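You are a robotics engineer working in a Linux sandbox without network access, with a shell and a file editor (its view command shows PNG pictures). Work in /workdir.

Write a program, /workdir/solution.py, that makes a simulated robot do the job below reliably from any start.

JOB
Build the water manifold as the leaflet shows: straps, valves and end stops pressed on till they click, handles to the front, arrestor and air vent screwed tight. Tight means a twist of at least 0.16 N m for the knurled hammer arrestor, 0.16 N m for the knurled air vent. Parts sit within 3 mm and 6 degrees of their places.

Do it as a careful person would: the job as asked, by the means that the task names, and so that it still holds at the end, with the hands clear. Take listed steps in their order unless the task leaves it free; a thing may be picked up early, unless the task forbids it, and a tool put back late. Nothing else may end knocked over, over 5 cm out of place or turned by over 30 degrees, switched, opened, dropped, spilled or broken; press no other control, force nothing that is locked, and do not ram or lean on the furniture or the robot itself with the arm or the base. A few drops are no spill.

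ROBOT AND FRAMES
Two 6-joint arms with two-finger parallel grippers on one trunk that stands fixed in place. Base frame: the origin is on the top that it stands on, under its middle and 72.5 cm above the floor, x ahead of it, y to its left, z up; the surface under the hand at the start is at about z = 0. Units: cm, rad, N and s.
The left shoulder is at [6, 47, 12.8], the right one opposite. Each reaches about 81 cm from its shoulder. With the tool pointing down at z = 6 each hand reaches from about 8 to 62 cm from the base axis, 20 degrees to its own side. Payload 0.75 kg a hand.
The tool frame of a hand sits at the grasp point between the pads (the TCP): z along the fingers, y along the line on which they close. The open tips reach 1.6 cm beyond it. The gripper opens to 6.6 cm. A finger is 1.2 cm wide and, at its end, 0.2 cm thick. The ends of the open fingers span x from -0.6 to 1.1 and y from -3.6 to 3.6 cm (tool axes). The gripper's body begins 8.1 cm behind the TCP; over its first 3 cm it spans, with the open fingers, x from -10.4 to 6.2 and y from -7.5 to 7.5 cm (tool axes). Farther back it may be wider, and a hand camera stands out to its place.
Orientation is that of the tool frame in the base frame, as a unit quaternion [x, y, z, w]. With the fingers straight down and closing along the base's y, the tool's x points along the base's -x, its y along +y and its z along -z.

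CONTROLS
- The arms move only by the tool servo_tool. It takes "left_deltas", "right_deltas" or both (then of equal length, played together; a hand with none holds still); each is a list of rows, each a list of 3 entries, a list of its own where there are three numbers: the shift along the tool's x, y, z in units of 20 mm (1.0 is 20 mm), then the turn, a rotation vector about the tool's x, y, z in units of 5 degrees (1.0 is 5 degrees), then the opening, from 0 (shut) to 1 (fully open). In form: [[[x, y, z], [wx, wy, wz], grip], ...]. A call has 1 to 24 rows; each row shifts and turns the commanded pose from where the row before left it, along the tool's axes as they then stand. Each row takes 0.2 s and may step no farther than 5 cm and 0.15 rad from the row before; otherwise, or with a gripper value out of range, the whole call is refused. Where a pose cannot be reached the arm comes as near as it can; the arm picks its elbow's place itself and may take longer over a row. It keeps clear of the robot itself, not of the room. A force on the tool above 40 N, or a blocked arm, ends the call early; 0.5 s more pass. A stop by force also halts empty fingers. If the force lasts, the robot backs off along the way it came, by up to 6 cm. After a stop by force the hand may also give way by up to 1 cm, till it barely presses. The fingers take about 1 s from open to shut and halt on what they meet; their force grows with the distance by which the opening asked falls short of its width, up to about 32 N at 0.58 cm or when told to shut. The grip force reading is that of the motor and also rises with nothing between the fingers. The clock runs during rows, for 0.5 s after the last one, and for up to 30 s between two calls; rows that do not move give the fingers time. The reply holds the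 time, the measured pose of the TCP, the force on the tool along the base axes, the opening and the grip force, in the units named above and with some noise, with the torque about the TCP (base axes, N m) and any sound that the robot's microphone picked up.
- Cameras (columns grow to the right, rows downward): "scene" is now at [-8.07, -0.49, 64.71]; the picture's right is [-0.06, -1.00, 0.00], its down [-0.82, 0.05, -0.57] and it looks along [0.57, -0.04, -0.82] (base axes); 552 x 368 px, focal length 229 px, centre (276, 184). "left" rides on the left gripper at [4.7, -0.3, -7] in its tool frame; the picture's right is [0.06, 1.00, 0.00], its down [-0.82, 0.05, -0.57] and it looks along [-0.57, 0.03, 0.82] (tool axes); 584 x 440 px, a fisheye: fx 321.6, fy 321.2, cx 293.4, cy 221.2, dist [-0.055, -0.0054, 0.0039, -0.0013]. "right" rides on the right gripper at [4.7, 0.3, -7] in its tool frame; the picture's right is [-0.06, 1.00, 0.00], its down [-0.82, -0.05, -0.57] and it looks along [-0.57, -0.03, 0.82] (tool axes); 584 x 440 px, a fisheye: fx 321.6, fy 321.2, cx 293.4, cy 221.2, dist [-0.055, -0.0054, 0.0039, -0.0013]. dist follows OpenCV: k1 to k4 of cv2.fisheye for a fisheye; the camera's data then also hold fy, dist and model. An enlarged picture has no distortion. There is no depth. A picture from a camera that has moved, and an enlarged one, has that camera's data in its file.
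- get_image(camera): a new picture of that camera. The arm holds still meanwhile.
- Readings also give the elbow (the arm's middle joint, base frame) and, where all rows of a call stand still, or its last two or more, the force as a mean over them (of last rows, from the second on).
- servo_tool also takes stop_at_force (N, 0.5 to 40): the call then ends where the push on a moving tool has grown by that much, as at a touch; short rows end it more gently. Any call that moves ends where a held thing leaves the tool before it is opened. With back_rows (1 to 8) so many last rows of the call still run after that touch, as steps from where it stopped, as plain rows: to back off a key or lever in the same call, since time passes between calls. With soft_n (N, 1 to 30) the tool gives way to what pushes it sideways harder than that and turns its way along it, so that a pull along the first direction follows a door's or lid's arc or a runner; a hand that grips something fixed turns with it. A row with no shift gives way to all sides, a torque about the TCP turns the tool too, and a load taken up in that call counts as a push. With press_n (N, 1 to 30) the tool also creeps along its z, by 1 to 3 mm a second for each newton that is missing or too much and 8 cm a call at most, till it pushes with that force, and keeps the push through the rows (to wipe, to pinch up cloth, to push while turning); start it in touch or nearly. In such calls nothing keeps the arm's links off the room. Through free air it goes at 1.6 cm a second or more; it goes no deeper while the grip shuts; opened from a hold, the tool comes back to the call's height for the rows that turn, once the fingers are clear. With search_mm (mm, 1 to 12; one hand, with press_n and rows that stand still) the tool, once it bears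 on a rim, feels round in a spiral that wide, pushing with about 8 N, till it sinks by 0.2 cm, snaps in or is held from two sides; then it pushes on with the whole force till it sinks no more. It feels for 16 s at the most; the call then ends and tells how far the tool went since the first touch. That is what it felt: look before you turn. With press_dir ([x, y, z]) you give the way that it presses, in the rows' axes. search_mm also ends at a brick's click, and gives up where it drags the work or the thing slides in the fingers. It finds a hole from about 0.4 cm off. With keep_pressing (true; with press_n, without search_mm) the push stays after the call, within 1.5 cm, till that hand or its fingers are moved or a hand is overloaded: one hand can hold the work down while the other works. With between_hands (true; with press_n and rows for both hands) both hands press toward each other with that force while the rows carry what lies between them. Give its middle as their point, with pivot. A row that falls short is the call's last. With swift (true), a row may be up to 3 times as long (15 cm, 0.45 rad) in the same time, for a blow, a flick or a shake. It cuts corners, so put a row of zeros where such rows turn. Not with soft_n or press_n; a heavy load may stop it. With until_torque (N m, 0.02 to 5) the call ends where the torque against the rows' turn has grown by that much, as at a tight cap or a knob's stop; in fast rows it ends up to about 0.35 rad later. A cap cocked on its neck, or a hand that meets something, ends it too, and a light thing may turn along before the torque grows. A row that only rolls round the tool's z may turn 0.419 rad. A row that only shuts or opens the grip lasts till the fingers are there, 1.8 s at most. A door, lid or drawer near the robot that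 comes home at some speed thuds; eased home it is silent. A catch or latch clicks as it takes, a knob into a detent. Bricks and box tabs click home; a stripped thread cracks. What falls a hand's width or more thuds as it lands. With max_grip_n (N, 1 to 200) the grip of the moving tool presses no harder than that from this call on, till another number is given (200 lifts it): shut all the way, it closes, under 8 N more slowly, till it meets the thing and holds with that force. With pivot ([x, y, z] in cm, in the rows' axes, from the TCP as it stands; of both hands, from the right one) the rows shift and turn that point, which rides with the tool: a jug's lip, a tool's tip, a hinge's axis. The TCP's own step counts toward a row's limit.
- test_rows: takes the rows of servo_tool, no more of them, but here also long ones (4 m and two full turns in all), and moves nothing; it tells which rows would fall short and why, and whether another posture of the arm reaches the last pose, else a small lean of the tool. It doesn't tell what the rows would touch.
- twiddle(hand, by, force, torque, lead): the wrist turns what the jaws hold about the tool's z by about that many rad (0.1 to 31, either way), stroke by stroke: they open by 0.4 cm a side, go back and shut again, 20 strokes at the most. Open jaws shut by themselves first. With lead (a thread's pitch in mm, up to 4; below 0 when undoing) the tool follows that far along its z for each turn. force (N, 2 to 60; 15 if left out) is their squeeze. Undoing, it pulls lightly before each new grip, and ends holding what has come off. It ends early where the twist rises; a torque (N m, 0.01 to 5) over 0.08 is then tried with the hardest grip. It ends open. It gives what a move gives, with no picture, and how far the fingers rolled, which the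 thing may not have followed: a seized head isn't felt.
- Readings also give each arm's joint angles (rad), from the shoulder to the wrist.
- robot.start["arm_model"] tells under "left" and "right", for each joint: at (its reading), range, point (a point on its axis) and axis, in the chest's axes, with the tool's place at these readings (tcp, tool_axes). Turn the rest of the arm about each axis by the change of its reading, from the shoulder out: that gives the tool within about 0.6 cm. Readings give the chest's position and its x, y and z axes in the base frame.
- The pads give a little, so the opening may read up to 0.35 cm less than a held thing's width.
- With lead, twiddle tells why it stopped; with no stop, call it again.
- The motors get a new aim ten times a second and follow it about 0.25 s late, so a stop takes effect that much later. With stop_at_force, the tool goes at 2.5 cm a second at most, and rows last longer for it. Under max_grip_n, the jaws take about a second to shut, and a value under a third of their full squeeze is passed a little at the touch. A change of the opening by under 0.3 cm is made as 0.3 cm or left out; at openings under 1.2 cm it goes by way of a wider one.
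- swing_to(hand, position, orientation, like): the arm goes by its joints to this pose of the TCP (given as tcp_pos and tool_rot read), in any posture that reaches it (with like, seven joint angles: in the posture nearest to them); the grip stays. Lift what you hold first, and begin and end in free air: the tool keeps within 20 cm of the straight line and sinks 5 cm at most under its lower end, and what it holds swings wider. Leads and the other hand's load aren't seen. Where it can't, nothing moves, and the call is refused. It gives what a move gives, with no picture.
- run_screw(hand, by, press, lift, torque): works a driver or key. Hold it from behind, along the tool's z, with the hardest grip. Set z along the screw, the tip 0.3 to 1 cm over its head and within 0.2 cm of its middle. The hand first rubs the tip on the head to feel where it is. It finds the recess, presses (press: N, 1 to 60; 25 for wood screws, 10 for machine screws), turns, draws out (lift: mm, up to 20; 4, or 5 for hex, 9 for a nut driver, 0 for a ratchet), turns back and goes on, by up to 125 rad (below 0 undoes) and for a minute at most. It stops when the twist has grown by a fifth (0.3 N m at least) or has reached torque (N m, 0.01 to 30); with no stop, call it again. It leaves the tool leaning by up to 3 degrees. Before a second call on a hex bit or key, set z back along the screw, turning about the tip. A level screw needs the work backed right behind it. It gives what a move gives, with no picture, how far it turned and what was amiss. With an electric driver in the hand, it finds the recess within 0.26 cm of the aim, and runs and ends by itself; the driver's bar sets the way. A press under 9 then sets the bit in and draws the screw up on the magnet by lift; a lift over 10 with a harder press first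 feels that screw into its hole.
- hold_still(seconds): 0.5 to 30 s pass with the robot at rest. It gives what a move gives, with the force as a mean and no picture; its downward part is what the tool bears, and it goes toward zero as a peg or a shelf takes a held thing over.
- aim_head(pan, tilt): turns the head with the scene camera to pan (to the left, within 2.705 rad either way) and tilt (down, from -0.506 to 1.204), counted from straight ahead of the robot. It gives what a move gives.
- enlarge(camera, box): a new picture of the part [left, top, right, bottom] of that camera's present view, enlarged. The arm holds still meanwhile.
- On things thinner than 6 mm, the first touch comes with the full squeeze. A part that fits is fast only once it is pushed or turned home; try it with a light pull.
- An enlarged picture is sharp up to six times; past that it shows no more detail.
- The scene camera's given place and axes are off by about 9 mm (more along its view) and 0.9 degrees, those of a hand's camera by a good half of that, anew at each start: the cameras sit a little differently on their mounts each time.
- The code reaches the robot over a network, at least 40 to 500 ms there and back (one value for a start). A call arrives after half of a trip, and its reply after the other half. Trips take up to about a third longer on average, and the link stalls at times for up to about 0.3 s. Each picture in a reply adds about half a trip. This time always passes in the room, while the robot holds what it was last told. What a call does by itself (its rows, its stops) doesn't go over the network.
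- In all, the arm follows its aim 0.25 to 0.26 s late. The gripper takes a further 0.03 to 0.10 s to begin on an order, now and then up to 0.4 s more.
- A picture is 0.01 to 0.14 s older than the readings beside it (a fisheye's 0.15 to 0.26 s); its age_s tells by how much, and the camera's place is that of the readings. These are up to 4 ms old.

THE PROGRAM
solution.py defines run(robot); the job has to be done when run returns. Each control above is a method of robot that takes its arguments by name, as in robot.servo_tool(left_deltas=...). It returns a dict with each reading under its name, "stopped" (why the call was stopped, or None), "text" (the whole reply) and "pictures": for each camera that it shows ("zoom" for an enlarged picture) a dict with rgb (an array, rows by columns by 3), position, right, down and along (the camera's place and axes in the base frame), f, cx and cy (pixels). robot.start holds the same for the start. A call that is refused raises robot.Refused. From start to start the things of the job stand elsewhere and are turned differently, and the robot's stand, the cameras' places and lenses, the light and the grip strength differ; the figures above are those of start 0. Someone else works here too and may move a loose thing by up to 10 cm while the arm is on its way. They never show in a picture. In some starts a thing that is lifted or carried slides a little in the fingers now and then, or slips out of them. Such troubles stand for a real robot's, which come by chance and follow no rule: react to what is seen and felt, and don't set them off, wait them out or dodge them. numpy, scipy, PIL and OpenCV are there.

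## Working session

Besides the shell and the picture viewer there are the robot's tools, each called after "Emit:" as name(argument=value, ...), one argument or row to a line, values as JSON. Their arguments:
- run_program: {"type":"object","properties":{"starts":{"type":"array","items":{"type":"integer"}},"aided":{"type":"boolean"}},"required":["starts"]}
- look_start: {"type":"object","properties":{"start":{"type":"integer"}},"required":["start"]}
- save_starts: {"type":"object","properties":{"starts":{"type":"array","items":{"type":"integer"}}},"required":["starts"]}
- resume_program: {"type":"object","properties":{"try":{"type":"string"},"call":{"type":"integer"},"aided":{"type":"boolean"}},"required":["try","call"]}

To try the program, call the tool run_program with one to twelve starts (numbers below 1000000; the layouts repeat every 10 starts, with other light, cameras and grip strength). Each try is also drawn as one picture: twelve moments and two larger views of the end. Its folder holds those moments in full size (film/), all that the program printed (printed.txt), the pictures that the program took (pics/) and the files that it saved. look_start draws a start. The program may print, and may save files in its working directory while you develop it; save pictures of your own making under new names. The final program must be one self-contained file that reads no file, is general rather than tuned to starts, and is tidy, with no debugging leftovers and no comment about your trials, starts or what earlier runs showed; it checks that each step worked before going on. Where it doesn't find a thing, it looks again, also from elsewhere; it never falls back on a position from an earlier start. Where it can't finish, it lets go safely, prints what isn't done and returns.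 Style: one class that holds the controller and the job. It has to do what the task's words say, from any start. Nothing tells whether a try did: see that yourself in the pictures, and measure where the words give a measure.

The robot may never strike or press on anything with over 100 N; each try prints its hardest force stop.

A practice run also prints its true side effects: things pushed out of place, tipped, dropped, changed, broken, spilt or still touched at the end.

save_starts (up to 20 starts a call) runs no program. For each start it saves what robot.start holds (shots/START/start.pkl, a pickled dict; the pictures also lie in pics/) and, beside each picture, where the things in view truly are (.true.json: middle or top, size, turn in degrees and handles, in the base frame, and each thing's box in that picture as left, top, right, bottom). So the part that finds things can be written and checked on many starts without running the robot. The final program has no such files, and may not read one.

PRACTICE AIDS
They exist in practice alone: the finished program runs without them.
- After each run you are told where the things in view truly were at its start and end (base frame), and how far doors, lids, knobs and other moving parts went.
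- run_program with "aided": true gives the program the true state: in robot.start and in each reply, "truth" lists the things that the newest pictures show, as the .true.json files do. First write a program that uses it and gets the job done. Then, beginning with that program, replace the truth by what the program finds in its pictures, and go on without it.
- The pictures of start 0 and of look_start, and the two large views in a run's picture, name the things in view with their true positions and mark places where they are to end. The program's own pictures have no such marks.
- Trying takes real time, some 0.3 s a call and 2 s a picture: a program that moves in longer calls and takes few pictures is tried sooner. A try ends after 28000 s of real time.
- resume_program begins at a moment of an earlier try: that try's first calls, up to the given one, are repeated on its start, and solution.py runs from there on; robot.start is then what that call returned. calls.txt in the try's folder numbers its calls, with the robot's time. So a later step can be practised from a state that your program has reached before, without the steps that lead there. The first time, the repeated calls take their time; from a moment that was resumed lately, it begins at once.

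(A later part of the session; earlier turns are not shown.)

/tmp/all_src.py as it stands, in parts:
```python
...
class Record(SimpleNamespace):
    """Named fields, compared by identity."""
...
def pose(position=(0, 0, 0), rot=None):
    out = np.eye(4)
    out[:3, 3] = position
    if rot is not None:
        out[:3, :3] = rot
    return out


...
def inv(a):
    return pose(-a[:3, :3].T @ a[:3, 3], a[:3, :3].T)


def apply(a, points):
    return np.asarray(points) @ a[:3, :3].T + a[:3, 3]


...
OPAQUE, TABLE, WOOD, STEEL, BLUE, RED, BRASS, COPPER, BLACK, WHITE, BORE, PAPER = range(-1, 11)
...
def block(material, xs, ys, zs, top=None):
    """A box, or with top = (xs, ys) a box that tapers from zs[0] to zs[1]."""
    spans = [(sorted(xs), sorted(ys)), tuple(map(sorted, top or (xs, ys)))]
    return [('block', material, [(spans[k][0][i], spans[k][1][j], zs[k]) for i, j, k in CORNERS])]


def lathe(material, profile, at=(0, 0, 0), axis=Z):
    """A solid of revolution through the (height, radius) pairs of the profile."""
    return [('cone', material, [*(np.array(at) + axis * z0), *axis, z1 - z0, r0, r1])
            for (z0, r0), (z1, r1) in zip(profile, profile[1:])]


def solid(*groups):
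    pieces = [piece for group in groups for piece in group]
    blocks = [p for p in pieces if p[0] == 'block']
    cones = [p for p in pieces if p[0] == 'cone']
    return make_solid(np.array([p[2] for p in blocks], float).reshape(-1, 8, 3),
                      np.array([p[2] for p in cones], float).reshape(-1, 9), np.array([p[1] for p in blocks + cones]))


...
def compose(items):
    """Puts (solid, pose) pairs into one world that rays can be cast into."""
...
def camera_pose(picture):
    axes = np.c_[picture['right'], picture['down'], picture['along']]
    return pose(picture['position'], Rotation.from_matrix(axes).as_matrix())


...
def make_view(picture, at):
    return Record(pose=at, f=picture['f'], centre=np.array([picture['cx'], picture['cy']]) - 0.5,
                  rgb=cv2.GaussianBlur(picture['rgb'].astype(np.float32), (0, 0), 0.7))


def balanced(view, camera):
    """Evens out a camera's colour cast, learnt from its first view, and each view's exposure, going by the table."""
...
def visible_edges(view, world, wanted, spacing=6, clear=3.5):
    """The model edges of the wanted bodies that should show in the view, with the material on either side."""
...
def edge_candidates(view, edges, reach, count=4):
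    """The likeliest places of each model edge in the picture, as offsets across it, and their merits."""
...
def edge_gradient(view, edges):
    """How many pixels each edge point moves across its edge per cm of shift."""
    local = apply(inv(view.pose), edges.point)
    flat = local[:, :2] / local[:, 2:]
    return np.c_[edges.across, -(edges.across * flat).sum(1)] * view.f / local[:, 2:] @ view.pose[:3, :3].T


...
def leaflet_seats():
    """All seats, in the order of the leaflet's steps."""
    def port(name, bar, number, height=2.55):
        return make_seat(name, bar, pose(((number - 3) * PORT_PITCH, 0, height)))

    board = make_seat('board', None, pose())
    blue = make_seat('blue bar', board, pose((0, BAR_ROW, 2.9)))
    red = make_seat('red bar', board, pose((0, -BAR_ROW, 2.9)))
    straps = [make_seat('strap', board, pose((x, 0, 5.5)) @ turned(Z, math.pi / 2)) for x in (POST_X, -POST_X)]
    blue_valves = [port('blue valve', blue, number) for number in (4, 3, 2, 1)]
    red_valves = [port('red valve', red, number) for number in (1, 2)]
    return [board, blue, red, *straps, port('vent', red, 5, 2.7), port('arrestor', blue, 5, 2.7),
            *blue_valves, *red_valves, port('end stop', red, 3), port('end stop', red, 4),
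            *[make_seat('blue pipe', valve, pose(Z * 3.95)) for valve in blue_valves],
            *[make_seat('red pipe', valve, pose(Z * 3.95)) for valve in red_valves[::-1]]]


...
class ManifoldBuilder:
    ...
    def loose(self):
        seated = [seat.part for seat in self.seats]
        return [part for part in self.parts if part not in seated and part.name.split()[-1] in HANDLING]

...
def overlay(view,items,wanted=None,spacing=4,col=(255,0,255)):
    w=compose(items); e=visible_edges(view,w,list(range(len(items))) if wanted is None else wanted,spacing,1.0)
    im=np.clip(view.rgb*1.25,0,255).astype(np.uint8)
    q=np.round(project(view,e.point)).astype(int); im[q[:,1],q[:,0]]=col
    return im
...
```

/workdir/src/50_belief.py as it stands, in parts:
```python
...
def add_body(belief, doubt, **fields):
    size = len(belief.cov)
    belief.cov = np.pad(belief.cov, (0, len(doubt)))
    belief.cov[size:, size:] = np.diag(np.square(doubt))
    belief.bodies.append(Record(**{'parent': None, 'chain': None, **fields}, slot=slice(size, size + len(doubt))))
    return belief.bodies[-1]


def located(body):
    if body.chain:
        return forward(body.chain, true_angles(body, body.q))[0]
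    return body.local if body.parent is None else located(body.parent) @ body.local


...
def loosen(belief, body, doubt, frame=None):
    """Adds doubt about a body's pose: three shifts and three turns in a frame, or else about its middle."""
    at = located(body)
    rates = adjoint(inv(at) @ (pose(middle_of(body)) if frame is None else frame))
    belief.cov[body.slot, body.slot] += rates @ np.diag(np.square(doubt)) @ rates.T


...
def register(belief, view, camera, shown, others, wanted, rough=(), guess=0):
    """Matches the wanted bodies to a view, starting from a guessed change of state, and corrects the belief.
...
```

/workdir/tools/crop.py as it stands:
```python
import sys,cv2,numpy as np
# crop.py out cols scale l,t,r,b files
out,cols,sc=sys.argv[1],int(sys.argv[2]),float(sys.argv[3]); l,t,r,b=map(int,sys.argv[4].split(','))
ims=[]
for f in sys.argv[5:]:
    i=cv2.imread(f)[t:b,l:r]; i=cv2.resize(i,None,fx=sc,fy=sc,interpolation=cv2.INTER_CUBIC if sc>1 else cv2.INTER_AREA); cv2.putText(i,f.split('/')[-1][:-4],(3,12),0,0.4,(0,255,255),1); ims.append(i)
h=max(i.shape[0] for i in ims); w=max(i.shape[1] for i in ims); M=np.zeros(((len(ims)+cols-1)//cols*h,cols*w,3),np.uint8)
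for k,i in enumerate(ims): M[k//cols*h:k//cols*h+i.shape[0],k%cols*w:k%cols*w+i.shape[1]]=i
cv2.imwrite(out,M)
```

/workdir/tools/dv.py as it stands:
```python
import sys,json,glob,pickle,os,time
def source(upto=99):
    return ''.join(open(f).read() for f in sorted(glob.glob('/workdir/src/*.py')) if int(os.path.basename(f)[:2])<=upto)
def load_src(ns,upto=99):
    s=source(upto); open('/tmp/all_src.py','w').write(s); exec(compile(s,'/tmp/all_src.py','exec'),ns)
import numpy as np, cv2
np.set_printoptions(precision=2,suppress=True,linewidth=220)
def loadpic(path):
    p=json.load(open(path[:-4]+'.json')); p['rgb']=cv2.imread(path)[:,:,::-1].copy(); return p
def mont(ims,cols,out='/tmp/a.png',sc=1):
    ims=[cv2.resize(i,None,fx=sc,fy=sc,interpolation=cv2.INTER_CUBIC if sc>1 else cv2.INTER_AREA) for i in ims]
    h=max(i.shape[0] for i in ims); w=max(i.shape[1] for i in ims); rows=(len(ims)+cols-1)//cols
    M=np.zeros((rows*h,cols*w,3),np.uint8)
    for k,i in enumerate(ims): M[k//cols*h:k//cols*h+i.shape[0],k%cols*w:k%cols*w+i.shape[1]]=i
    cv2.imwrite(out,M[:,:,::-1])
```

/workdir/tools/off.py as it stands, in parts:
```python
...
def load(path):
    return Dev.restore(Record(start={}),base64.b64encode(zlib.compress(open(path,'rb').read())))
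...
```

```bash
cd /workdir && ls runs/030_start128/pics | grep png | tr '\n' ' ' | cut -c1-3000; python3 - <<'E'
import json,glob,numpy as np
for f in sorted(glob.glob('runs/030_start128/pics/*_zoom.json'))[60:110]:
    d=json.load(open(f)); print(f[-13:],np.round(d['position'],1),np.round(d['along'],2))
E
```

```text
000_left.png 000_right.png 000_scene.png 007_scene.png 008_zoom.png 009_zoom.png 010_zoom.png 011_zoom.png 014_zoom.png 016_zoom.png 020_zoom.png 023_zoom.png 025_zoom.png 028_zoom.png 031_zoom.png 034_zoom.png 036_zoom.png 049_zoom.png 051_zoom.png 054_zoom.png 057_zoom.png 060_zoom.png 062_zoom.png 076_zoom.png 079_zoom.png 081_zoom.png 087_zoom.png 089_zoom.png 092_zoom.png 100_zoom.png 103_zoom.png 106_zoom.png 109_zoom.png 112_zoom.png 114_zoom.png 123_zoom.png 127_zoom.png 129_zoom.png 135_zoom.png 137_zoom.png 139_zoom.png 149_zoom.png 156_zoom.png 163_zoom.png 170_zoom.png 181_zoom.png 184_zoom.png 186_zoom.png 190_zoom.png 192_zoom.png 194_zoom.png 203_zoom.png 211_zoom.png 219_zoom.png 225_zoom.png 234_zoom.png 238_zoom.png 240_zoom.png 244_zoom.png 246_zoom.png 248_zoom.png 259_zoom.png 261_zoom.png 263_zoom.png 267_zoom.png 269_zoom.png 271_zoom.png 281_zoom.png 283_zoom.png 285_zoom.png 289_zoom.png 291_zoom.png 293_zoom.png 302_zoom.png 304_zoom.png 306_zoom.png 309_zoom.png 313_zoom.png 315_zoom.png 322_zoom.png 325_zoom.png 327_zoom.png 331_zoom.png 333_zoom.png 335_zoom.png 347_zoom.png 351_scene.png 352_zoom.png 353_zoom.png 354_zoom.png 355_zoom.png 357_zoom.png 359_zoom.png 370_zoom.png 374_scene.png 375_zoom.png 376_zoom.png 377_zoom.png 378_zoom.png 380_zoom.png 382_zoom.png 400_zoom.png 403_scene.png 404_zoom.png 405_zoom.png 406_zoom.png 407_zoom.png 409_zoom.png 411_zoom.png 424_zoom.png 428_scene.png 429_zoom.png 430_zoom.png 431_zoom.png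 432_zoom.png 434_zoom.png 436_zoom.png 450_zoom.png 454_scene.png 455_zoom.png 456_zoom.png 457_zoom.png 458_zoom.png 460_zoom.png 462_zoom.png 474_zoom.png 477_scene.png 478_zoom.png 479_zoom.png 480_zoom.png 481_zoom.png 483_zoom.png 485_zoom.png 501_zoom.png 504_scene.png 505_zoom.png 506_zoom.png 507_zoom.png 508_zoom.png 510_zoom.png 512_zoom.png 527_zoom.png 
267_zoom.json [20.7 22.4 13.6] [ 0.61 -0.52 -0.6 ]
269_zoom.json [25.4 -1.3 20.4] [ 0.72 -0.37 -0.59]
271_zoom.json [25.6 -1.4 18.5] [ 0.72 -0.38 -0.58]
281_zoom.json [24.1 -0.3 19.8] [ 0.73 -0.4  -0.55]
283_zoom.json [12.8 24.8 16. ] [ 0.7   0.1  -0.71]
285_zoom.json [13.6 24.9 11. ] [ 0.7   0.1  -0.71]
289_zoom.json [13.7 25.1 14.7] [ 0.69  0.12 -0.71]
291_zoom.json [26.5  3.2 21.9] [ 0.61 -0.32 -0.73]
293_zoom.json [26.8  3.4 19.1] [ 0.6  -0.3  -0.74]
302_zoom.json [26.2  4.2 20.8] [ 0.61 -0.33 -0.72]
304_zoom.json [12.6  8.2 15.4] [ 0.25  0.05 -0.97]
306_zoom.json [10.9  8.2 10.5] [ 0.25  0.05 -0.97]
309_zoom.json [11.   8.3 14.3] [ 0.25  0.06 -0.97]
313_zoom.json [20.6 24.1  7.7] [-0.69 -0.66  0.28]
315_zoom.json [20.5 24.1  5.4] [-0.69 -0.66  0.29]
322_zoom.json [23.9 27.4  6.1] [-0.68 -0.67  0.31]
325_zoom.json [12.  19.2 17.6] [ 0.36 -0.16 -0.92]
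327_zoom.json [11.5 19.7 12.7] [ 0.36 -0.16 -0.92]
331_zoom.json [11.4 19.8 16.6] [ 0.37 -0.16 -0.92]
333_zoom.json [28.4  6.  23.6] [ 0.39  0.05 -0.92]
335_zoom.json [28.2  5.8 20.6] [ 0.4   0.05 -0.92]
347_zoom.json [29.   6.5 21.9] [ 0.43  0.01 -0.9 ]
352_zoom.json [-8.7 -0.  64. ] [ 0.5  -0.   -0.87]
353_zoom.json [-8.7 -0.  64. ] [ 0.5  -0.   -0.87]
354_zoom.json [-8.7 -0.  64. ] [ 0.5  -0.   -0.87]
355_zoom.json [-8.7 -0.  64. ] [ 0.5  -0.   -0.87]
357_zoom.json [24.   9.6 20.3] [ 0.74 -0.33 -0.59]
359_zoom.json [25.6  9.1 15.4] [ 0.74 -0.33 -0.59]
370_zoom.json [24.2 10.5 18.8] [ 0.74 -0.41 -0.53]
375_zoom.json [-8.7 -0.  64. ] [ 0.5  -0.   -0.87]
376_zoom.json [-8.7 -0.  64. ] [ 0.5  -0.   -0.87]
377_zoom.json [-8.7 -0.  64. ] [ 0.5  -0.   -0.87]
378_zoom.json [-8.7 -0.  64. ] [ 0.5  -0.   -0.87]
380_zoom.json [24.  10.  20.1] [ 0.72 -0.36 -0.58]
382_zoom.json [25.6  9.5 15.4] [ 0.72 -0.37 -0.59]
400_zoom.json [25.4 10.4 16.4] [ 0.78 -0.44 -0.45]
404_zoom.json [-8.7 -0.  64. ] [ 0.5  -0.   -0.87]
405_zoom.json [-8.7 -0.  64. ] [ 0.5  -0.   -0.87]
406_zoom.json [-8.7 -0.  64. ] [ 0.5  -0.   -0.87]
407_zoom.json [-8.7 -0.  64. ] [ 0.5  -0.   -0.87]
409_zoom.json [25.  11.2 20.3] [ 0.65 -0.47 -0.6 ]
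411_zoom.json [26.2 10.2 15.3] [ 0.66 -0.46 -0.6 ]
424_zoom.json [24.3 10.4 18.7] [ 0.73 -0.4  -0.55]
429_zoom.json [-8.7 -0.  64. ] [ 0.5  -0.   -0.87]
430_zoom.json [-8.7 -0.  64. ] [ 0.5  -0.   -0.87]
431_zoom.json [-8.7 -0.  64. ] [ 0.5  -0.   -0.87]
432_zoom.json [-8.7 -0.  64. ] [ 0.5  -0.   -0.87]
434_zoom.json [24.1 10.4 20. ] [ 0.7  -0.38 -0.6 ]
436_zoom.json [26.   9.5 15.6] [ 0.71 -0.39 -0.58]
450_zoom.json [24.3 10.6 18.5] [ 0.74 -0.39 -0.54]
```

```bash
cd /workdir && R=runs/030_start128/pics; python3 tools/crop.py /tmp/m.png 3 2.4 170,40,400,420 $R/304_zoom.png $R/306_zoom.png $R/313_zoom.png
```

```text
(no output)
```

View /tmp/m.png

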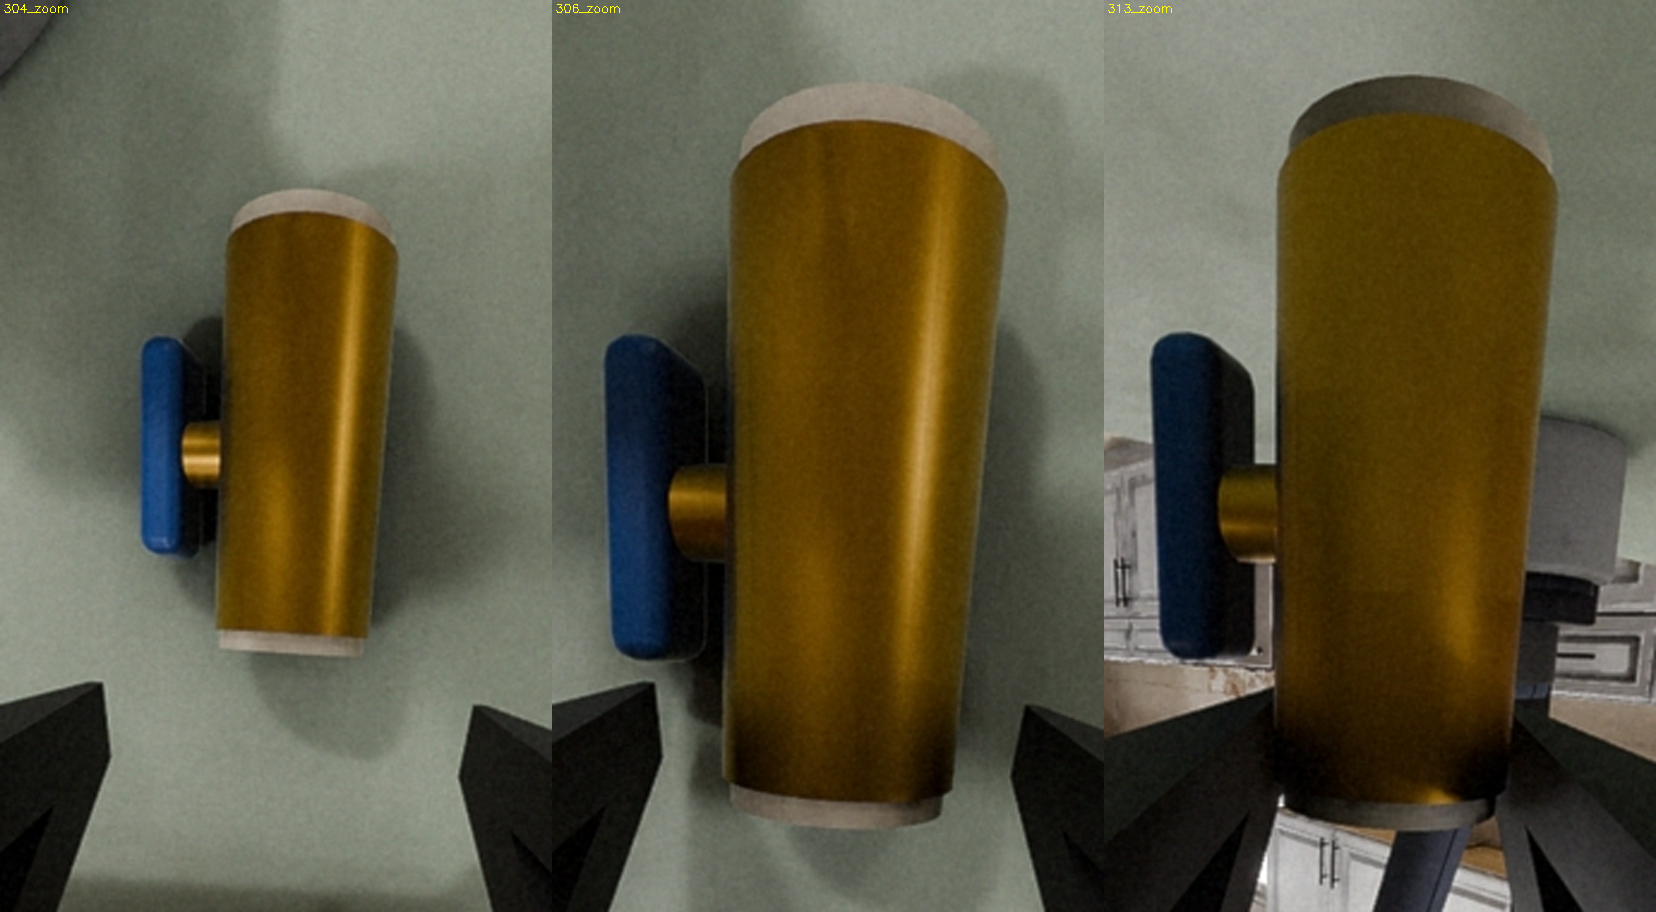

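```bash
cd /workdir && cat src/30_fit* src/50_belief*; cat tools/off.py
```

```text
# ---------------------------------------------------------------- matching models to pictures

# Per material, from TABLE to PAPER: the middle and half range of its hue, its saturations and its brightnesses.
LOOKS = np.array([(0, 180, 0, 0.19, 70, 999), (38, 8, 0.21, 0.56, 30, 205), (0, 180, 0, 0.2, 35, 999),
                  (216, 14, 0.3, 9, 12, 999), (4, 8, 0.3, 9, 15, 999), (43, 9, 0.53, 9, 22, 999),
                  (21, 10, 0.5, 9, 18, 999), (0, 180, 0, 0.2, 0, 65), (0, 180, 0, 0.24, 95, 999),
                  (0, 180, 0, 9, 0, 48), (0, 180, 0, 9, 0, 999)], np.float32)
TABLE_COLOUR = np.array([113, 124, 112], np.float32)


def tones(rgb):
    """Hue, saturation and brightness; highlights get back some of the saturation that they lose."""
    rgb = np.ascontiguousarray(rgb, np.float32)
    bright = rgb.max(-1)
    saturation = (bright - rgb.min(-1)) / (bright + 15)
    saturation += np.maximum(saturation - 0.11, 0) * np.maximum(bright - 170, 0) / 22
    return np.stack([cv2.cvtColor(rgb, cv2.COLOR_RGB2HSV)[..., 0], saturation, bright], -1)


def likeness(tone, material):
    """How well colours suit materials, from 0 to 1. Glare suits any metal."""
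    hue, span, dullest, purest, darkest, brightest = np.moveaxis(LOOKS[material], -1, 0)
    h, s, v = np.moveaxis(tone, -1, 0)
    away = (np.maximum(np.abs((h - hue + 180) % 360 - 180) - span, 0) / 4) ** 2
    away += ((s - np.clip(s, dullest, purest)) / 0.06) ** 2 + ((v - np.clip(v, darkest, brightest)) / (4 + v / 9)) ** 2
    return np.maximum(1 / (1 + away), np.isin(material, (BRASS, COPPER)) * np.clip((v - 170) / 30, 0, 0.8))


def make_view(picture, at):
    return Record(pose=at, f=picture['f'], centre=np.array([picture['cx'], picture['cy']]) - 0.5,
                  rgb=cv2.GaussianBlur(picture['rgb'].astype(np.float32), (0, 0), 0.7))


def balanced(view, camera):
    """Evens out a camera's colour cast, learnt from its first view, and each view's exposure, going by the table."""
    pixels = np.stack(np.meshgrid(*(np.arange(0, size, 6) for size in view.rgb.shape[1::-1])), -1)
    rgb, spot = view.rgb[::6, ::6], on_level(view, pixels, 0)
    rgb = rgb[(np.abs(spot[..., :2] - (26, 0)) < (28, 44)).all(-1) & (rgb[..., 1] > 55)]
    tints = rgb / rgb[:, 1:2]
    if camera.tint is None:
        camera.tint = TABLE_COLOUR / TABLE_COLOUR[1]
        for span in (0.2, 0.1, 0.06, 0.04):
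            near = np.abs(tints - camera.tint).max(1) < span
            camera.tint = np.median(tints[near], 0) if near.any() else camera.tint
    near = np.abs(tints - camera.tint).max(1) < 0.035
    if near.sum() > 0.06 * pixels[..., 0].size:
        camera.gain = (TABLE_COLOUR[1] / np.median(rgb[near, 1])) ** 0.7
    view.rgb *= TABLE_COLOUR / TABLE_COLOUR[1] / camera.tint * camera.gain
    view.tone = tones(view.rgb)
    return view


def visible_edges(view, world, wanted, spacing=6, clear=3.5):
    """The model edges of the wanted bodies that should show in the view, with the material on either side."""
    origin = view.pose[:3, 3]
    centre = apply(inv(view.pose), world.middle)
    near = np.linalg.norm(centre[:, :2], axis=1) - world.radius * 2.5 < centre[:, 2] * 1000 / view.f
    point, tangent, piece = outline(world, origin, spacing / view.f, np.isin(world.owner[:-1], wanted) & near)
    pixel = project(view, point)
    keep = in_frame(view, pixel, 6) & ((point - origin) @ view.pose[:3, 2] > 2)
    point, tangent, piece, pixel = point[keep], tangent[keep], piece[keep], pixel[keep]
    distance = np.linalg.norm(point - origin, axis=1)
    keep = cast(world, origin, unit(point - origin))[1] > distance - 0.03
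    point, tangent, piece, pixel, distance = point[keep], tangent[keep], piece[keep], pixel[keep], distance[keep]
    along = unit(project(view, point + tangent * 0.01) - pixel)
    across = along[:, ::-1] * (1, -1)
    probes = pixel[:, None] + across[:, None] * np.array([-clear, -0.4, 0.4, clear])[:, None]
    met, far, normal = cast(world, origin, rays_through(view, probes.reshape(-1, 2)))
    met, far, normal = met.reshape(-1, 4), far.reshape(-1, 4), normal.reshape(-1, 4, 3)
    material = world.material[met]
    step = np.abs(far[:, 1] - far[:, 2]) > 0.5
    crease = (normal[:, 1] * normal[:, 2]).sum(1) < 0.5
    differ = material[:, 1] != material[:, 2]
    keep = (differ | step | crease) & (met[:, 1:3] == piece[:, None]).any(1)
    keep &= (material[:, 0] == material[:, 1]) & (material[:, 3] == material[:, 2])
    keep &= (material >= 0).all(1)
    keep &= differ | ((normal[:, :2].prod(1).sum(1) > 0.8) & (normal[:, 2:].prod(1).sum(1) > 0.8))
    return Record(point=point[keep], across=across[keep], sides=material[keep, 1:3], piece=piece[keep],
                  owner=world.owner[piece[keep]], weight=np.where(differ, 1.0, 0.35)[keep])


def edge_candidates(view, edges, reach, count=4):
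    """The likeliest places of each model edge in the picture, as offsets across it, and their merits."""
    pad = 4
    steps = np.arange(-reach - pad, reach + pad + 1)
    line = project(view, edges.point)[:, None] + edges.across[:, None] * steps[:, None]
    along = (edges.across[:, ::-1] * (1, -1))[:, None]
    rgb = sum(sample(view.rgb, line + along * k) for k in (-1.5, 0, 1.5)) / 3
    tone = tones(rgb)
    slope = np.linalg.norm(rgb[:, 2:] - rgb[:, :-2], axis=2)
    before, at, after = (slope[:, pad - 1 + k:slope.shape[1] - pad + 1 + k] for k in (-1, 0, 1))
    first, second = tone[:, 1:-2 * pad + 1], tone[:, 2 * pad - 1:-1]
    contrast = at / (rgb[:, pad:-pad].mean(2) + 30)
    merit = contrast ** 2 / (contrast ** 2 + 0.08 ** 2) * (at > before) * (at >= after)
    merit *= np.sqrt(likeness(first, edges.sides[:, :1]) * likeness(second, edges.sides[:, 1:]))
    merit *= in_frame(view, line[:, pad:-pad], 3) * (0.5 + 0.5 * np.minimum(contrast / 0.4, 1))
    place = steps[pad:-pad] + np.clip(0.5 * (after - before) / np.maximum(2 * at - before - after, 1e-3), -0.5, 0.5)
    best = np.argsort(-merit, axis=1)[:, :count]
    return np.take_along_axis(place, best, 1), np.take_along_axis(merit, best, 1)


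def edge_gradient(view, edges):
    """How many pixels each edge point moves across its edge per cm of shift."""
    local = apply(inv(view.pose), edges.point)
    flat = local[:, :2] / local[:, 2:]
    return np.c_[edges.across, -(edges.across * flat).sum(1)] * view.f / local[:, 2:] @ view.pose[:3, :3].T


def best_shift(view, edges, reach):
    """The shift in pixels that puts the most model edges between the right colours."""
    keep = np.flatnonzero(edges.sides[:, 0] != edges.sides[:, 1])
    keep = keep[::len(keep) // 400 + 1]
    if len(keep) < 8:
        return np.zeros(2)
    pixel, across, sides = project(view, edges.point[keep]), edges.across[keep], edges.sides[keep]
    steps = np.arange(-reach, reach + 1, 3)
    shifts = np.stack(np.meshgrid(steps, steps), -1).reshape(-1, 2)
    score = np.zeros(len(shifts))
    for material in np.unique(sides):
        like = likeness(view.tone, material)
        for side, sign in ((0, 1), (1, -1)):
            mine = sides[:, side] == material
            if mine.any():
                at, out = pixel[mine, None] + shifts, across[mine, None] * 3.5 * sign
                score += (sample(like, at - out) - sample(like, at + out)).sum(0)
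    return shifts[np.argmax(score * (1 - 0.15 * (shifts ** 2).sum(1) / reach ** 2))]


def soft_match(place, merit, predicted, blur):
    """Weighs each edge's candidates by merit and nearness: the pull on the edge and its weight."""
    gap = place - predicted[:, None]
    share = merit * np.exp(-0.5 * (gap / blur) ** 2)
    total = share.sum(1)
    return (share * gap).sum(1) / (total + 1e-12), total / (total + 0.15)


# ---------------------------------------------------------------- what is believed about the scene
# Parts, cameras and hands form a tree of bodies. One covariance matrix covers the errors of all
# their poses and of the arms' readings, and every picture updates them together.

ARM_OFFSET, ARM_SLACK, ARM_FLEX, ARM_STAND = slice(0, 6), slice(6, 12), slice(12, 18), slice(18, 21)
SLACK = np.array([2, 2.5, 3, 4, 4, 4]) * 1e-3
ARM_DOUBT = np.r_[0.028, 0.028, 0.028, 0.07, 0.04, 0.04, SLACK, 1e-4, 0.015, 0.015, 0.015, 0.015, 1e-4, [0.15] * 3]


def add_body(belief, doubt, **fields):
    size = len(belief.cov)
    belief.cov = np.pad(belief.cov, (0, len(doubt)))
    belief.cov[size:, size:] = np.diag(np.square(doubt))
    belief.bodies.append(Record(**{'parent': None, 'chain': None, **fields}, slot=slice(size, size + len(doubt))))
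    return belief.bodies[-1]


def located(body):
    if body.chain:
        return forward(body.chain, true_angles(body, body.q))[0]
    return body.local if body.parent is None else located(body.parent) @ body.local


def middle_of(body):
    return apply(located(body), body.solid.bounds.mean(0))


def rides_on(body, other):
    return body is other or body.parent is not None and rides_on(body.parent, other)


def leverage(chain, q):
    """How much the hand's weight loads each joint, about 1 at a middle reach."""
    return jacobian(chain, q, apply(forward(chain, q)[0], -10 * Z))[2] / -30


def true_angles(arm, q):
    return q + arm.error[ARM_OFFSET] + arm.error[ARM_SLACK] + arm.error[ARM_FLEX] * leverage(arm.chain, q)


def angles_as_read(arm, q):
    guess = 2 * q - true_angles(arm, q)
    return guess + q - true_angles(arm, guess)


def sensitivity(belief, body):
    """How a body moves, as a twist about the origin, with each entry of the state."""
    out = np.zeros((6, len(belief.cov))) if body.parent is None else sensitivity(belief, body.parent)
    if body.chain:
        rates = jacobian(body.chain, true_angles(body, body.q), np.zeros(3))
        out[:, body.slot] = np.c_[rates, rates, rates * leverage(body.chain, body.q), np.eye(6, 3)]
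    elif body.slot.stop > body.slot.start:
        out[:, body.slot] = adjoint(located(body))
    return out


def correct(belief, change):
    for body in belief.bodies:
        mine = change[body.slot]
        if body.chain:
            body.error = body.error + mine
            body.chain = Record(**{**vars(body.chain), 'shoulder': body.chain.shoulder + mine[ARM_STAND],
                                   'zero': body.error[ARM_OFFSET]})
        elif mine.any():
            body.local = body.local @ pose(mine[:3], exp_rot(mine[3:]))


def loosen(belief, body, doubt, frame=None):
    """Adds doubt about a body's pose: three shifts and three turns in a frame, or else about its middle."""
    at = located(body)
    rates = adjoint(inv(at) @ (pose(middle_of(body)) if frame is None else frame))
    belief.cov[body.slot, body.slot] += rates @ np.diag(np.square(doubt)) @ rates.T


def attach(belief, body, parent, at, doubt, frame=None):
    """Starts afresh with a body at a pose, riding on a parent (None: on the table)."""
    body.parent, body.local = parent, at if parent is None else inv(located(parent)) @ at
    belief.cov[body.slot], belief.cov[:, body.slot] = 0, 0
    loosen(belief, body, doubt, frame)


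def memo(belief):
    """A copy of all that matching a picture may change."""
    return belief.cov.copy(), [(body, dict(vars(body))) for body in belief.bodies]


def recall(belief, saved):
    belief.cov = saved[0].copy()
    for body, fields in saved[1]:
        vars(body).update(fields)


def arm_moved(belief, arm, q):
    """Takes in new joint readings; what was learnt about the joints' slack fades with the way gone."""
    keep = math.exp(-np.linalg.norm(q - arm.q) / 0.8)
    slack = np.arange(arm.slot.start, arm.slot.stop)[ARM_SLACK]
    arm.q = q
    arm.error[ARM_SLACK] *= keep
    belief.cov[slack] *= keep
    belief.cov[:, slack] *= keep
    belief.cov[slack, slack] += (1 - keep ** 2) * SLACK ** 2


def edge_model(belief, view, camera, shown, others, wanted):
    """The edges of the wanted bodies in a view, and how many pixels they move with each entry of the state."""
    view.pose = located(camera)
    world = compose([(body.solid, located(body)) for body in shown] + others)
    edges = visible_edges(view, world, [k for k, body in enumerate(shown) if body in wanted])
    gradient = edge_gradient(view, edges)
    twists = np.c_[gradient, np.cross(edges.point, gradient)]
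    edges.rates = np.zeros((len(twists), len(belief.cov)))
    of_camera = sensitivity(belief, camera)
    for k in np.unique(edges.owner):
        edges.rates[edges.owner == k] = twists[edges.owner == k] @ (sensitivity(belief, shown[k]) - of_camera)
    return edges


def posterior(cov, rates, weight, target):
    """The change of state, and the gain matrix, that best brings rates @ change to the target."""
    used = np.flatnonzero(np.abs(rates).max(0, initial=0) > 1e-6)
    rates = rates[:, used]
    information = (rates.T * weight) @ rates
    gain = cov[:, used] @ np.linalg.inv(np.eye(len(used)) + information @ cov[np.ix_(used, used)])
    return gain @ (rates.T @ (weight * target)), cov - gain @ information @ cov[used]


def matched_share(across, weight, matched):
    """How well some edge points matched: midway between their share overall and in the worst direction."""
    angles = np.arange(12) * math.pi / 12
    weights = (across @ [np.cos(angles), np.sin(angles)]) ** 4 * weight[:, None]
    overall = (weight @ matched) / max(weight.sum(), 1)
    return (overall + ((matched @ weights + 3 * overall) / (weights.sum(0) + 3)).min()) / 2


def register(belief, view, camera, shown, others, wanted, rough=(), guess=0):
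    """Matches the wanted bodies to a view, starting from a guessed change of state, and corrects the belief.
    The groups of bodies in `rough` are first sought by their colours alone.
    Returns, for each shown body, how many edge points show and how well they matched."""
    total, hints = np.zeros(len(belief.cov)) + guess, []
    correct(belief, total)
    for group in rough:
        edges = edge_model(belief, view, camera, shown, others, group)
        if len(edges.point) > 10:
            doubt = np.sqrt(((edges.rates @ belief.cov) * edges.rates).sum(1))
            shift = best_shift(view, edges, int(np.clip(3.5 * np.percentile(doubt, 80), 9, 120)))
            hints.append((edges.rates, np.full(len(doubt), 0.3 / len(doubt)), edges.across @ shift + edges.rates @ total))
            change = posterior(belief.cov, *map(np.concatenate, zip(*hints)))[0]
            correct(belief, change - total)
            total = change
    reach = None
    while reach is None or reach > 4:
        edges = edge_model(belief, view, camera, shown, others, wanted)
        if not len(edges.point):
            correct(belief, -total)
            return np.zeros((2, len(shown)))
        doubt = np.sqrt(np.maximum(((edges.rates @ belief.cov) * edges.rates).sum(1), 0))
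        reach = int(np.clip(3 * np.percentile(doubt, 97), 7, 30) if reach is None else max(reach * 0.5, 4))
        place, merit = edge_candidates(view, edges, reach)
        change = total
        for blur in np.geomspace(reach / 2, max(reach / 5, 1), 5):
            blur = np.clip(1.5 * doubt, 1, blur)[:, None]
            pull, weight = soft_match(place, merit, edges.rates @ (change - total), blur)
            change, cov = posterior(belief.cov, edges.rates, weight * edges.weight / (1.5 + blur[:, 0]) ** 2,
                                    pull + edges.rates @ change)
        matched = soft_match(place, merit, edges.rates @ (change - total), 1.5)[1]
        correct(belief, change - total)
        total = change
    belief.cov = (cov + cov.T) / 2
    return np.array([(edges.weight[own].sum(), matched_share(edges.across[own], edges.weight[own], matched[own]))
                     for own in edges.owner == np.arange(len(shown))[:, None]]).T
"""offline access to a checkpoint: from off import *; s=load('runs/../cp_x.pkl')"""
import sys; sys.path.insert(0,'/workdir/tools')
from dv import *
_s=source().split('\ndef run(robot)')[0]+open('/workdir/tools/devclass.py').read(); open('/tmp/all_src.py','w').write(_s)
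exec(compile(_s,'/tmp/all_src.py','exec'),globals())
def load(path):
    return Dev.restore(Record(start={}),base64.b64encode(zlib.compress(open(path,'rb').read())))
def stream(path):
    out=[]
    with open(path,'rb') as f:
        while True:
            try: out.append(pickle.load(f))
            except EOFError: return out
```

```bash
cd /workdir && cat > tools/fitvalve.py <<'E'
from off import *
import json
from scipy.optimize import least_squares
R='/workdir/runs/030_start128/'
s=load(R+'cp_10_265.pkl'); arm=s.arms[0]
v=[p for p in s.loose() if p.name=='blue valve'][0]
def pic(n):
    d=json.load(open(R+f'pics/{n}_zoom.json')); d['rgb']=cv2.imread(R+f'pics/{n}_zoom.png')[:,:,::-1].copy(); return d
names='c0 c1 hlo hhi stem rb rc rs hw hin hout'.split(); p0=np.array([0.3,0.3,1.57,4.63,3.1,1.34,1.27,0.49,0.57,1.96,2.635])
def shape(p):
    c0,c1,hlo,hhi,stem,rb,rc,rs,hw,hin,hout=p
    return solid(lathe(WHITE,[(0,rc),(c0,rc)]),lathe(BRASS,[(c0,rb),(6.2-c1,rb)]),lathe(WHITE,[(6.2-c1,rc),(6.2,rc)]),
       lathe(BRASS,[(1.2,rs),(hin,rs)],Z*stem,-Y),block(BLUE,(-hw,hw),(-hin,-hout),(hlo,hhi)))
at=located(v)@pose(-Z*0.1)
for n in ('304','306'):
    d=pic(n); cam=camera_pose(d); view=balanced(make_view(d,cam),arm.camera)
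    # coarse pose by own belief
    b=Record(cov=np.zeros((0,0)),bodies=[]); c=add_body(b,np.zeros(6),local=cam,name='c')
    t=add_body(b,[1.0,1.0,1.0,0.08,0.08,0.08],local=at,solid=shape(p0),name='v')
    print(register(b,view,c,[t],[],[t],[[t]]))
    T=located(t); view.pose=cam
    for it in range(2): loosen(b,t,[.1,.1,.1,.02,.02,.02]); print(register(b,view,c,[t],[],[t]))
    T=located(t)
    e=visible_edges(view,compose([(shape(p0),T)]),[0],2,2.0)
    place,merit=edge_candidates(view,e,6); off_=place[:,0]; ok=merit[:,0]>0.15
    loc=apply(inv(T),e.point); g=edge_gradient(view,e)@T[:3,:3]
    # axial residual for each ring
    for z in (0,0.3,5.9,6.2,1.57,4.63):
        m=ok&(np.abs(loc[:,2]-z)<0.02)&(np.abs(g[:,2])>0.8*np.linalg.norm(g,axis=1))
        if m.sum(): print(n,z,m.sum(),'-> %.3f'%(z+np.median(off_[m]/g[m,2])),'sd %.3f'%np.std(off_[m]/g[m,2]))
    m=ok&(e.sides==BRASS).any(1)&(np.abs(loc[:,2]-3.1)<0.6)&(loc[:,1]<-1.3)&(np.abs(g[:,2])>0.8*np.linalg.norm(g,axis=1))
    print('stem',np.round(loc[m,2]+off_[m]/g[m,2],2))
    im=overlay(view,[(shape(p0),T)],None,2); cv2.imwrite(f'/tmp/v{n}.png',im[:,:,::-1])
E
cd tools && python3 fitvalve.py && cd .. && python3 tools/crop.py /tmp/m.png 2 2.4 170,40,400,420 /tmp/v304.png /tmp/v306.png
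```

```text
[[139.2 ]
 [  0.69]]
[[139.2 ]
 [  0.69]]
[[139.2 ]
 [  0.69]]
304 0 22 -> 0.003 sd 0.007
304 0.3 26 -> 0.290 sd 0.003
304 5.9 44 -> 5.903 sd 0.024
304 6.2 42 -> 6.207 sd 0.045
304 1.57 11 -> 1.527 sd 0.071
304 4.63 21 -> 4.640 sd 0.024
stem [2.59 2.6  2.65]
[[213.95]
 [  0.62]]
[[213.95]
 [  0.61]]
[[213.95]
 [  0.61]]
306 0 24 -> 0.007 sd 0.002
306 0.3 32 -> 0.291 sd 0.001
306 5.9 48 -> 5.904 sd 0.034
306 6.2 50 -> 6.200 sd 0.029
306 1.57 16 -> 1.486 sd 0.038
306 4.63 13 -> 4.667 sd 0.028
stem [2.57 2.63 2.59]
```

View /tmp/m.png

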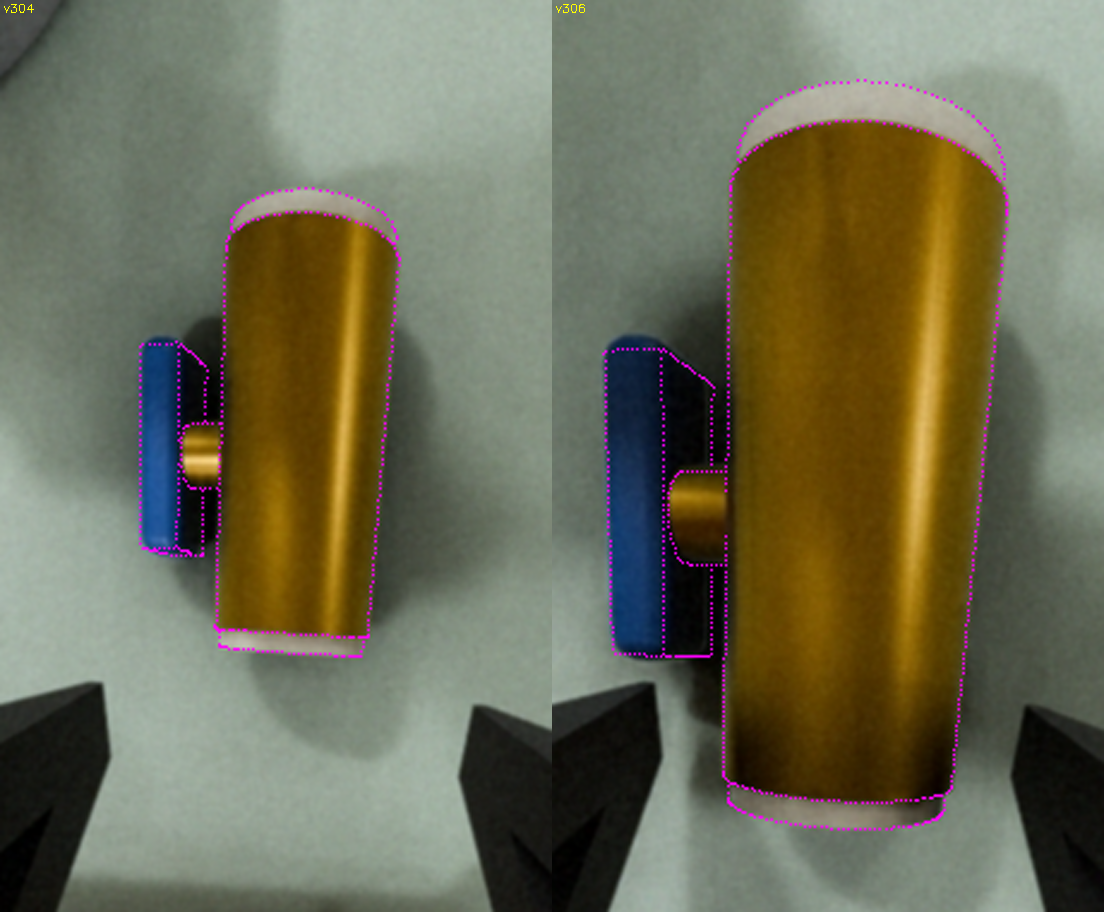

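```bash
cd /workdir && for k in 122 123 124 126; do echo == $k; grep -E "found blue valve.*up -?0.0|SETBACK|PICK blue valve|PUT|forget|DONE blue valve|BOARD sh" runs/030_start$k/log.txt | grep -v "is not home" | grep -v "shift \[0.00 0.00 0.00\]" | cut -c1-200 | head -30; done; echo == 129;  awk '/FILL 2/,0' runs/030_start129/log.txt | head -50 | cut -c1-220
```

```text
== 122
[10 10s]   found blue valve [10.77 17.85 1.14] up 0.0 yaw 104
[225 390s] PICK blue valve [31.38 26.00 3.00] left cost 1.64 tilt 30 h (0, 0, 5.3) w 2.68 gap 1.8 hid 0  to [31.26 -10.66 5.44]
[249 441s] DONE blue valve misfit 0.15 [0.07 0.02 0.09 0.05 0.26 0.54] 121/0.65
[249 441s] PICK blue valve [31.17 19.95 3.00] left cost 0.38 tilt 20 h (0, 0, 4.4) w 2.68 gap 1.8 hid 0  to [31.19 -5.23 5.50]
[270 476s] DONE blue valve misfit 0.21 [0.02 -0.00 0.19 0.31 -0.20 -1.57] 133/0.67
[270 476s] PICK blue valve [18.21 17.66 3.00] left cost 0.24 tilt 10 h (0, 0, 4.4) w 2.68 gap 1.8 hid 0  to [31.18 0.13 5.52]
[291 510s] DONE blue valve misfit 0.19 [0.04 -0.01 0.18 0.22 -0.15 0.00] 138/0.63
[291 510s] PICK blue valve [10.40 18.30 1.14] left cost 3.08 tilt -45 h (0, 0, 5.7) w 2.68 gap 1.8 hid 0  to [14.00 18.00 0.00]
[300 528s] PUT DOWN blue valve
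[312 547s] PICK blue valve [14.50 18.61 3.00] left cost 0.18 tilt 20 h (0, 0, 4.4) w 2.68 gap 1.8 hid 0  to [31.11 5.51 5.55]
== 123
[10 10s]   found blue valve [11.05 20.00 1.14] up 0.0 yaw 154
[219 426s] PICK blue valve [32.75 20.53 3.00] left cost 1.57 tilt 30 h (0, 0, 5.3) w 2.68 gap 1.8 hid 0  to [31.34 -9.84 5.48]
[244 480s] DONE blue valve misfit 0.14 [0.04 -0.01 0.07 -0.35 0.54 -0.05] 107/0.73
[244 480s] PICK blue valve [20.23 26.88 3.00] left cost 0.37 tilt 10 h (0, 0, 4.4) w 2.68 gap 1.8 hid 0  to [31.28 -4.46 5.50]
[253 499s] SETBACK the arm was stopped on its way
[253 499s]   forget blue valve [26.95 12.08 12.90] 174/0.66
[261 506s]   found blue valve [20.31 15.52 1.14] up 0.0 yaw -89
[261 506s] PICK blue valve [13.98 6.36 3.00] right cost 1.42 tilt 20 h (0, 0, 4.4) w 2.68 gap 1.8 hid 1  to [31.25 -4.49 5.51]
[281 552s] DONE blue valve misfit 0.31 [0.01 0.02 0.25 -0.77 0.28 -0.00] 113/0.55
[281 552s] PICK blue valve [10.95 19.50 1.14] left cost 3.46 tilt -50 h (0, 0, 5.7) w 2.68 gap 1.8 hid 0  to [14.00 24.00 0.00]
[290 578s] PUT DOWN blue valve
[302 599s] PICK blue valve [13.91 24.75 3.00] left cost 0.21 tilt 20 h (0, 0, 4.4) w 2.68 gap 1.8 hid 0  to [31.19 0.87 5.53]
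== 124
[12 44s]   found blue valve [15.35 21.55 1.14] up 0.0 yaw 163
[209 388s] PICK blue valve [24.03 21.77 3.00] left cost 1.39 tilt 30 h (0, 0, 5.3) w 2.68 gap 1.8 hid 0  to [31.77 -10.83 5.49]
[233 438s] SETBACK the handle of the blue valve is not to the front
[256 469s] DONE blue valve misfit 0.22 [0.04 -0.01 0.19 0.48 0.03 -0.33] 109/0.67
[256 469s] PICK blue valve [11.33 14.39 3.00] left cost 1.55 tilt 20 h (0, 0, 5.7) w 2.68 gap 1.8 hid 0  to [31.73 -5.36 5.50]
[284 521s] DONE blue valve misfit 0.24 [0.01 -0.01 0.19 0.09 -0.97 -0.51] 130/0.69
[284 521s] PICK blue valve [7.81 30.82 3.00] left cost 2.81 tilt -45 h (0, 0, 5.7) w 2.68 gap 1.8 hid 0  to [20.00 33.00 0.00]
[292 541s] PUT DOWN blue valve
[304 555s] PICK blue valve [19.49 32.65 3.00] left cost 0.70 tilt -0 h (0, 0, 5.3) w 2.68 gap 1.8 hid 0  to [31.63 0.13 5.54]
[325 590s] DONE blue valve misfit 0.13 [0.01 0.00 0.10 -0.22 0.42 -0.08] 106/0.63
[325 590s] PICK blue valve [14.65 22.11 1.14] left cost 3.95 tilt -50 h (0, 0, 5.7) w 2.68 gap 1.8 hid 0  to [14.00 21.00 0.00]
[332 605s] PUT DOWN blue valve
[345 624s] PICK blue valve [14.04 21.60 3.00] left cost 0.19 tilt 20 h (0, 0, 4.4) w 2.68 gap 1.8 hid 0  to [31.64 5.51 5.53]
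== 126
[10 12s]   found blue valve [20.96 18.25 1.14] up 0.0 yaw 123
[226 501s] PICK blue valve [29.96 17.35 3.00] left cost 1.84 tilt 30 h (0, 0, 5.3) w 2.68 gap 1.8 hid 0  to [30.86 -10.29 5.50]
[253 562s] DONE blue valve misfit 0.28 [0.02 -0.02 0.22 0.15 -1.18 0.28] 114/0.78
[253 562s] PICK blue valve [12.87 14.77 3.00] left cost 1.50 tilt 20 h (0, 0, 4.4) w 2.68 gap 1.8 hid 1  to [30.87 -4.89 5.52]
[274 607s] DONE blue valve misfit 0.29 [0.04 0.02 0.20 -0.37 -0.48 2.53] 106/0.77
[274 607s] PICK blue valve [7.41 23.30 3.00] left cost 1.47 tilt 30 h (0, 0, 4.4) w 2.68 gap 1.8 hid 1  to [30.97 0.51 5.54]
[300 658s] DONE blue valve misfit 0.17 [0.03 0.01 0.14 -0.25 -0.21 0.28] 97/0.76
[300 658s] PICK blue valve [20.60 18.22 1.13] left cost 3.06 tilt -45 h (0, 0, 5.7) w 2.68 gap 1.8 hid 0  to [20.00 21.00 0.00]
[308 676s] PUT DOWN blue valve
[320 698s] PICK blue valve [20.33 21.61 3.00] left cost 0.21 tilt 20 h (0, 0, 4.4) w 2.68 gap 1.8 hid 0  to [30.91 5.84 5.57]
== 129
[44 105s] FILL 2 red bar
[44 105s] PICK red bar [29.44 -4.79 2.34] right cost 3.11 tilt 20 h (0, 0, 3.9) w 1.54 gap 1.8 hid 1  to [13.15 -5.02 2.92]
[46 112s]   look red_bar 259/0.75  | poor 
[48 116s]   look red_bar 239/0.77  | poor 
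[52 122s]   settled 4 [0.14 -0.06 0.10 0.04 -0.20 -0.02]
[55 126s]   look  load 241/0.69  | poor 
[55 126s]   in hand [0.06 0.06 0.12 0.61 -0.21 0.27] w 1.52 grip 33.0
[57 130s]   look board 80/0.52 load 219/0.70  | poor blue_bar:47/0.40
[59 134s]   look board 80/0.52 load 219/0.70  | poor blue_bar:47/0.40
[59 134s] SETBACK the board is not where it was thought to be
[67 145s] SURVEY 2s missing [] poor 
[67 145s] FILL 2 red bar
[70 157s]   look board 111/0.54 load 223/0.70 slid [0.10 0.18 -0.10 0.40 -0.31 -0.01] | poor blue_bar:70/0.45
[72 160s]   look board 111/0.54 load 223/0.70  | poor blue_bar:70/0.45
[72 160s] SETBACK the board is not where it was thought to be
[80 172s] SURVEY 2s missing [] poor 
[80 172s] PUT DOWN red bar
[82 180s]   look  load 234/0.72  | poor 
[84 183s]   look  load 242/0.62  | poor 
[87 188s]   settled 3 [-0.01 0.10 -0.11 0.28 0.12 0.07]
[89 191s]   press 3  went [0.11 0.18 -0.23 0.32 -0.42 0.04] over -3.04 F [-1.9, -1.6, 4.3] w 1.52
[93 196s]   look red_bar 260/0.69  | poor blue_bar:42/0.40
[93 196s] FILL 2 red bar
[93 196s] PICK red bar [32.03 -5.92 2.36] right cost 3.14 tilt 20 h (0, 0, 3.9) w 1.54 gap 1.8 hid 1  to [13.00 -4.96 2.95]
[95 200s]   look red_bar 267/0.70  | poor 
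[97 203s]   look red_bar 254/0.68  | poor 
[98 205s]   settled 1 [0.07 0.10 0.14 0.20 -0.23 -0.03]
[101 209s]   look  load 248/0.71  | poor 
[101 209s]   in hand [0.01 -0.03 0.14 0.14 0.46 -0.31] w 1.52 grip 33.3
[104 220s]   look board 127/0.51 load 229/0.70  | poor blue_bar:86/0.44
[106 224s]   look board 127/0.51 load 229/0.70  | poor blue_bar:86/0.44
[106 224s] SETBACK the board is not where it was thought to be
[114 235s] SURVEY 2s missing [] poor 
[114 235s] PUT DOWN red bar
[116 244s]   look  load 247/0.71  | poor 
[118 247s]   look  load 249/0.61  | poor 
[120 250s]   settled 2 [0.05 -0.05 -0.03 -0.01 -0.10 -0.28]
[122 253s]   press 3  went [-0.04 0.10 -0.44 0.01 -0.02 0.37] over -3.08 F [-1.9, -1.2, 5.1] w 1.52
[126 258s]   look red_bar 257/0.69  | poor blue_bar:49/0.41
[126 258s] FILL 2 red bar
[126 258s] PICK red bar [31.85 -5.76 2.36] right cost 3.16 tilt 20 h (0, 0, 3.9) w 1.54 gap 1.8 hid 1  to [12.98 -4.95 2.98]
[128 262s]   look red_bar 264/0.69  | poor 
[130 265s]   look red_bar 260/0.69  | poor 
[131 267s]   settled 1 [-0.02 -0.03 0.15 0.02 0.00 -0.10]
[134 271s]   look  load 244/0.71  | poor 
[134 271s]   in hand [0.03 0.02 0.15 0.43 0.19 -0.37] w 1.52 grip 32.8
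[137 282s]   look board 130/0.53 load 224/0.70  | poor blue_bar:88/0.46
[139 286s]   look board 130/0.53 load 224/0.70  | poor blue_bar:88/0.46
[139 286s] SETBACK the board is not where it was thought to be
[147 297s] SURVEY 2s missing [] poor 
```

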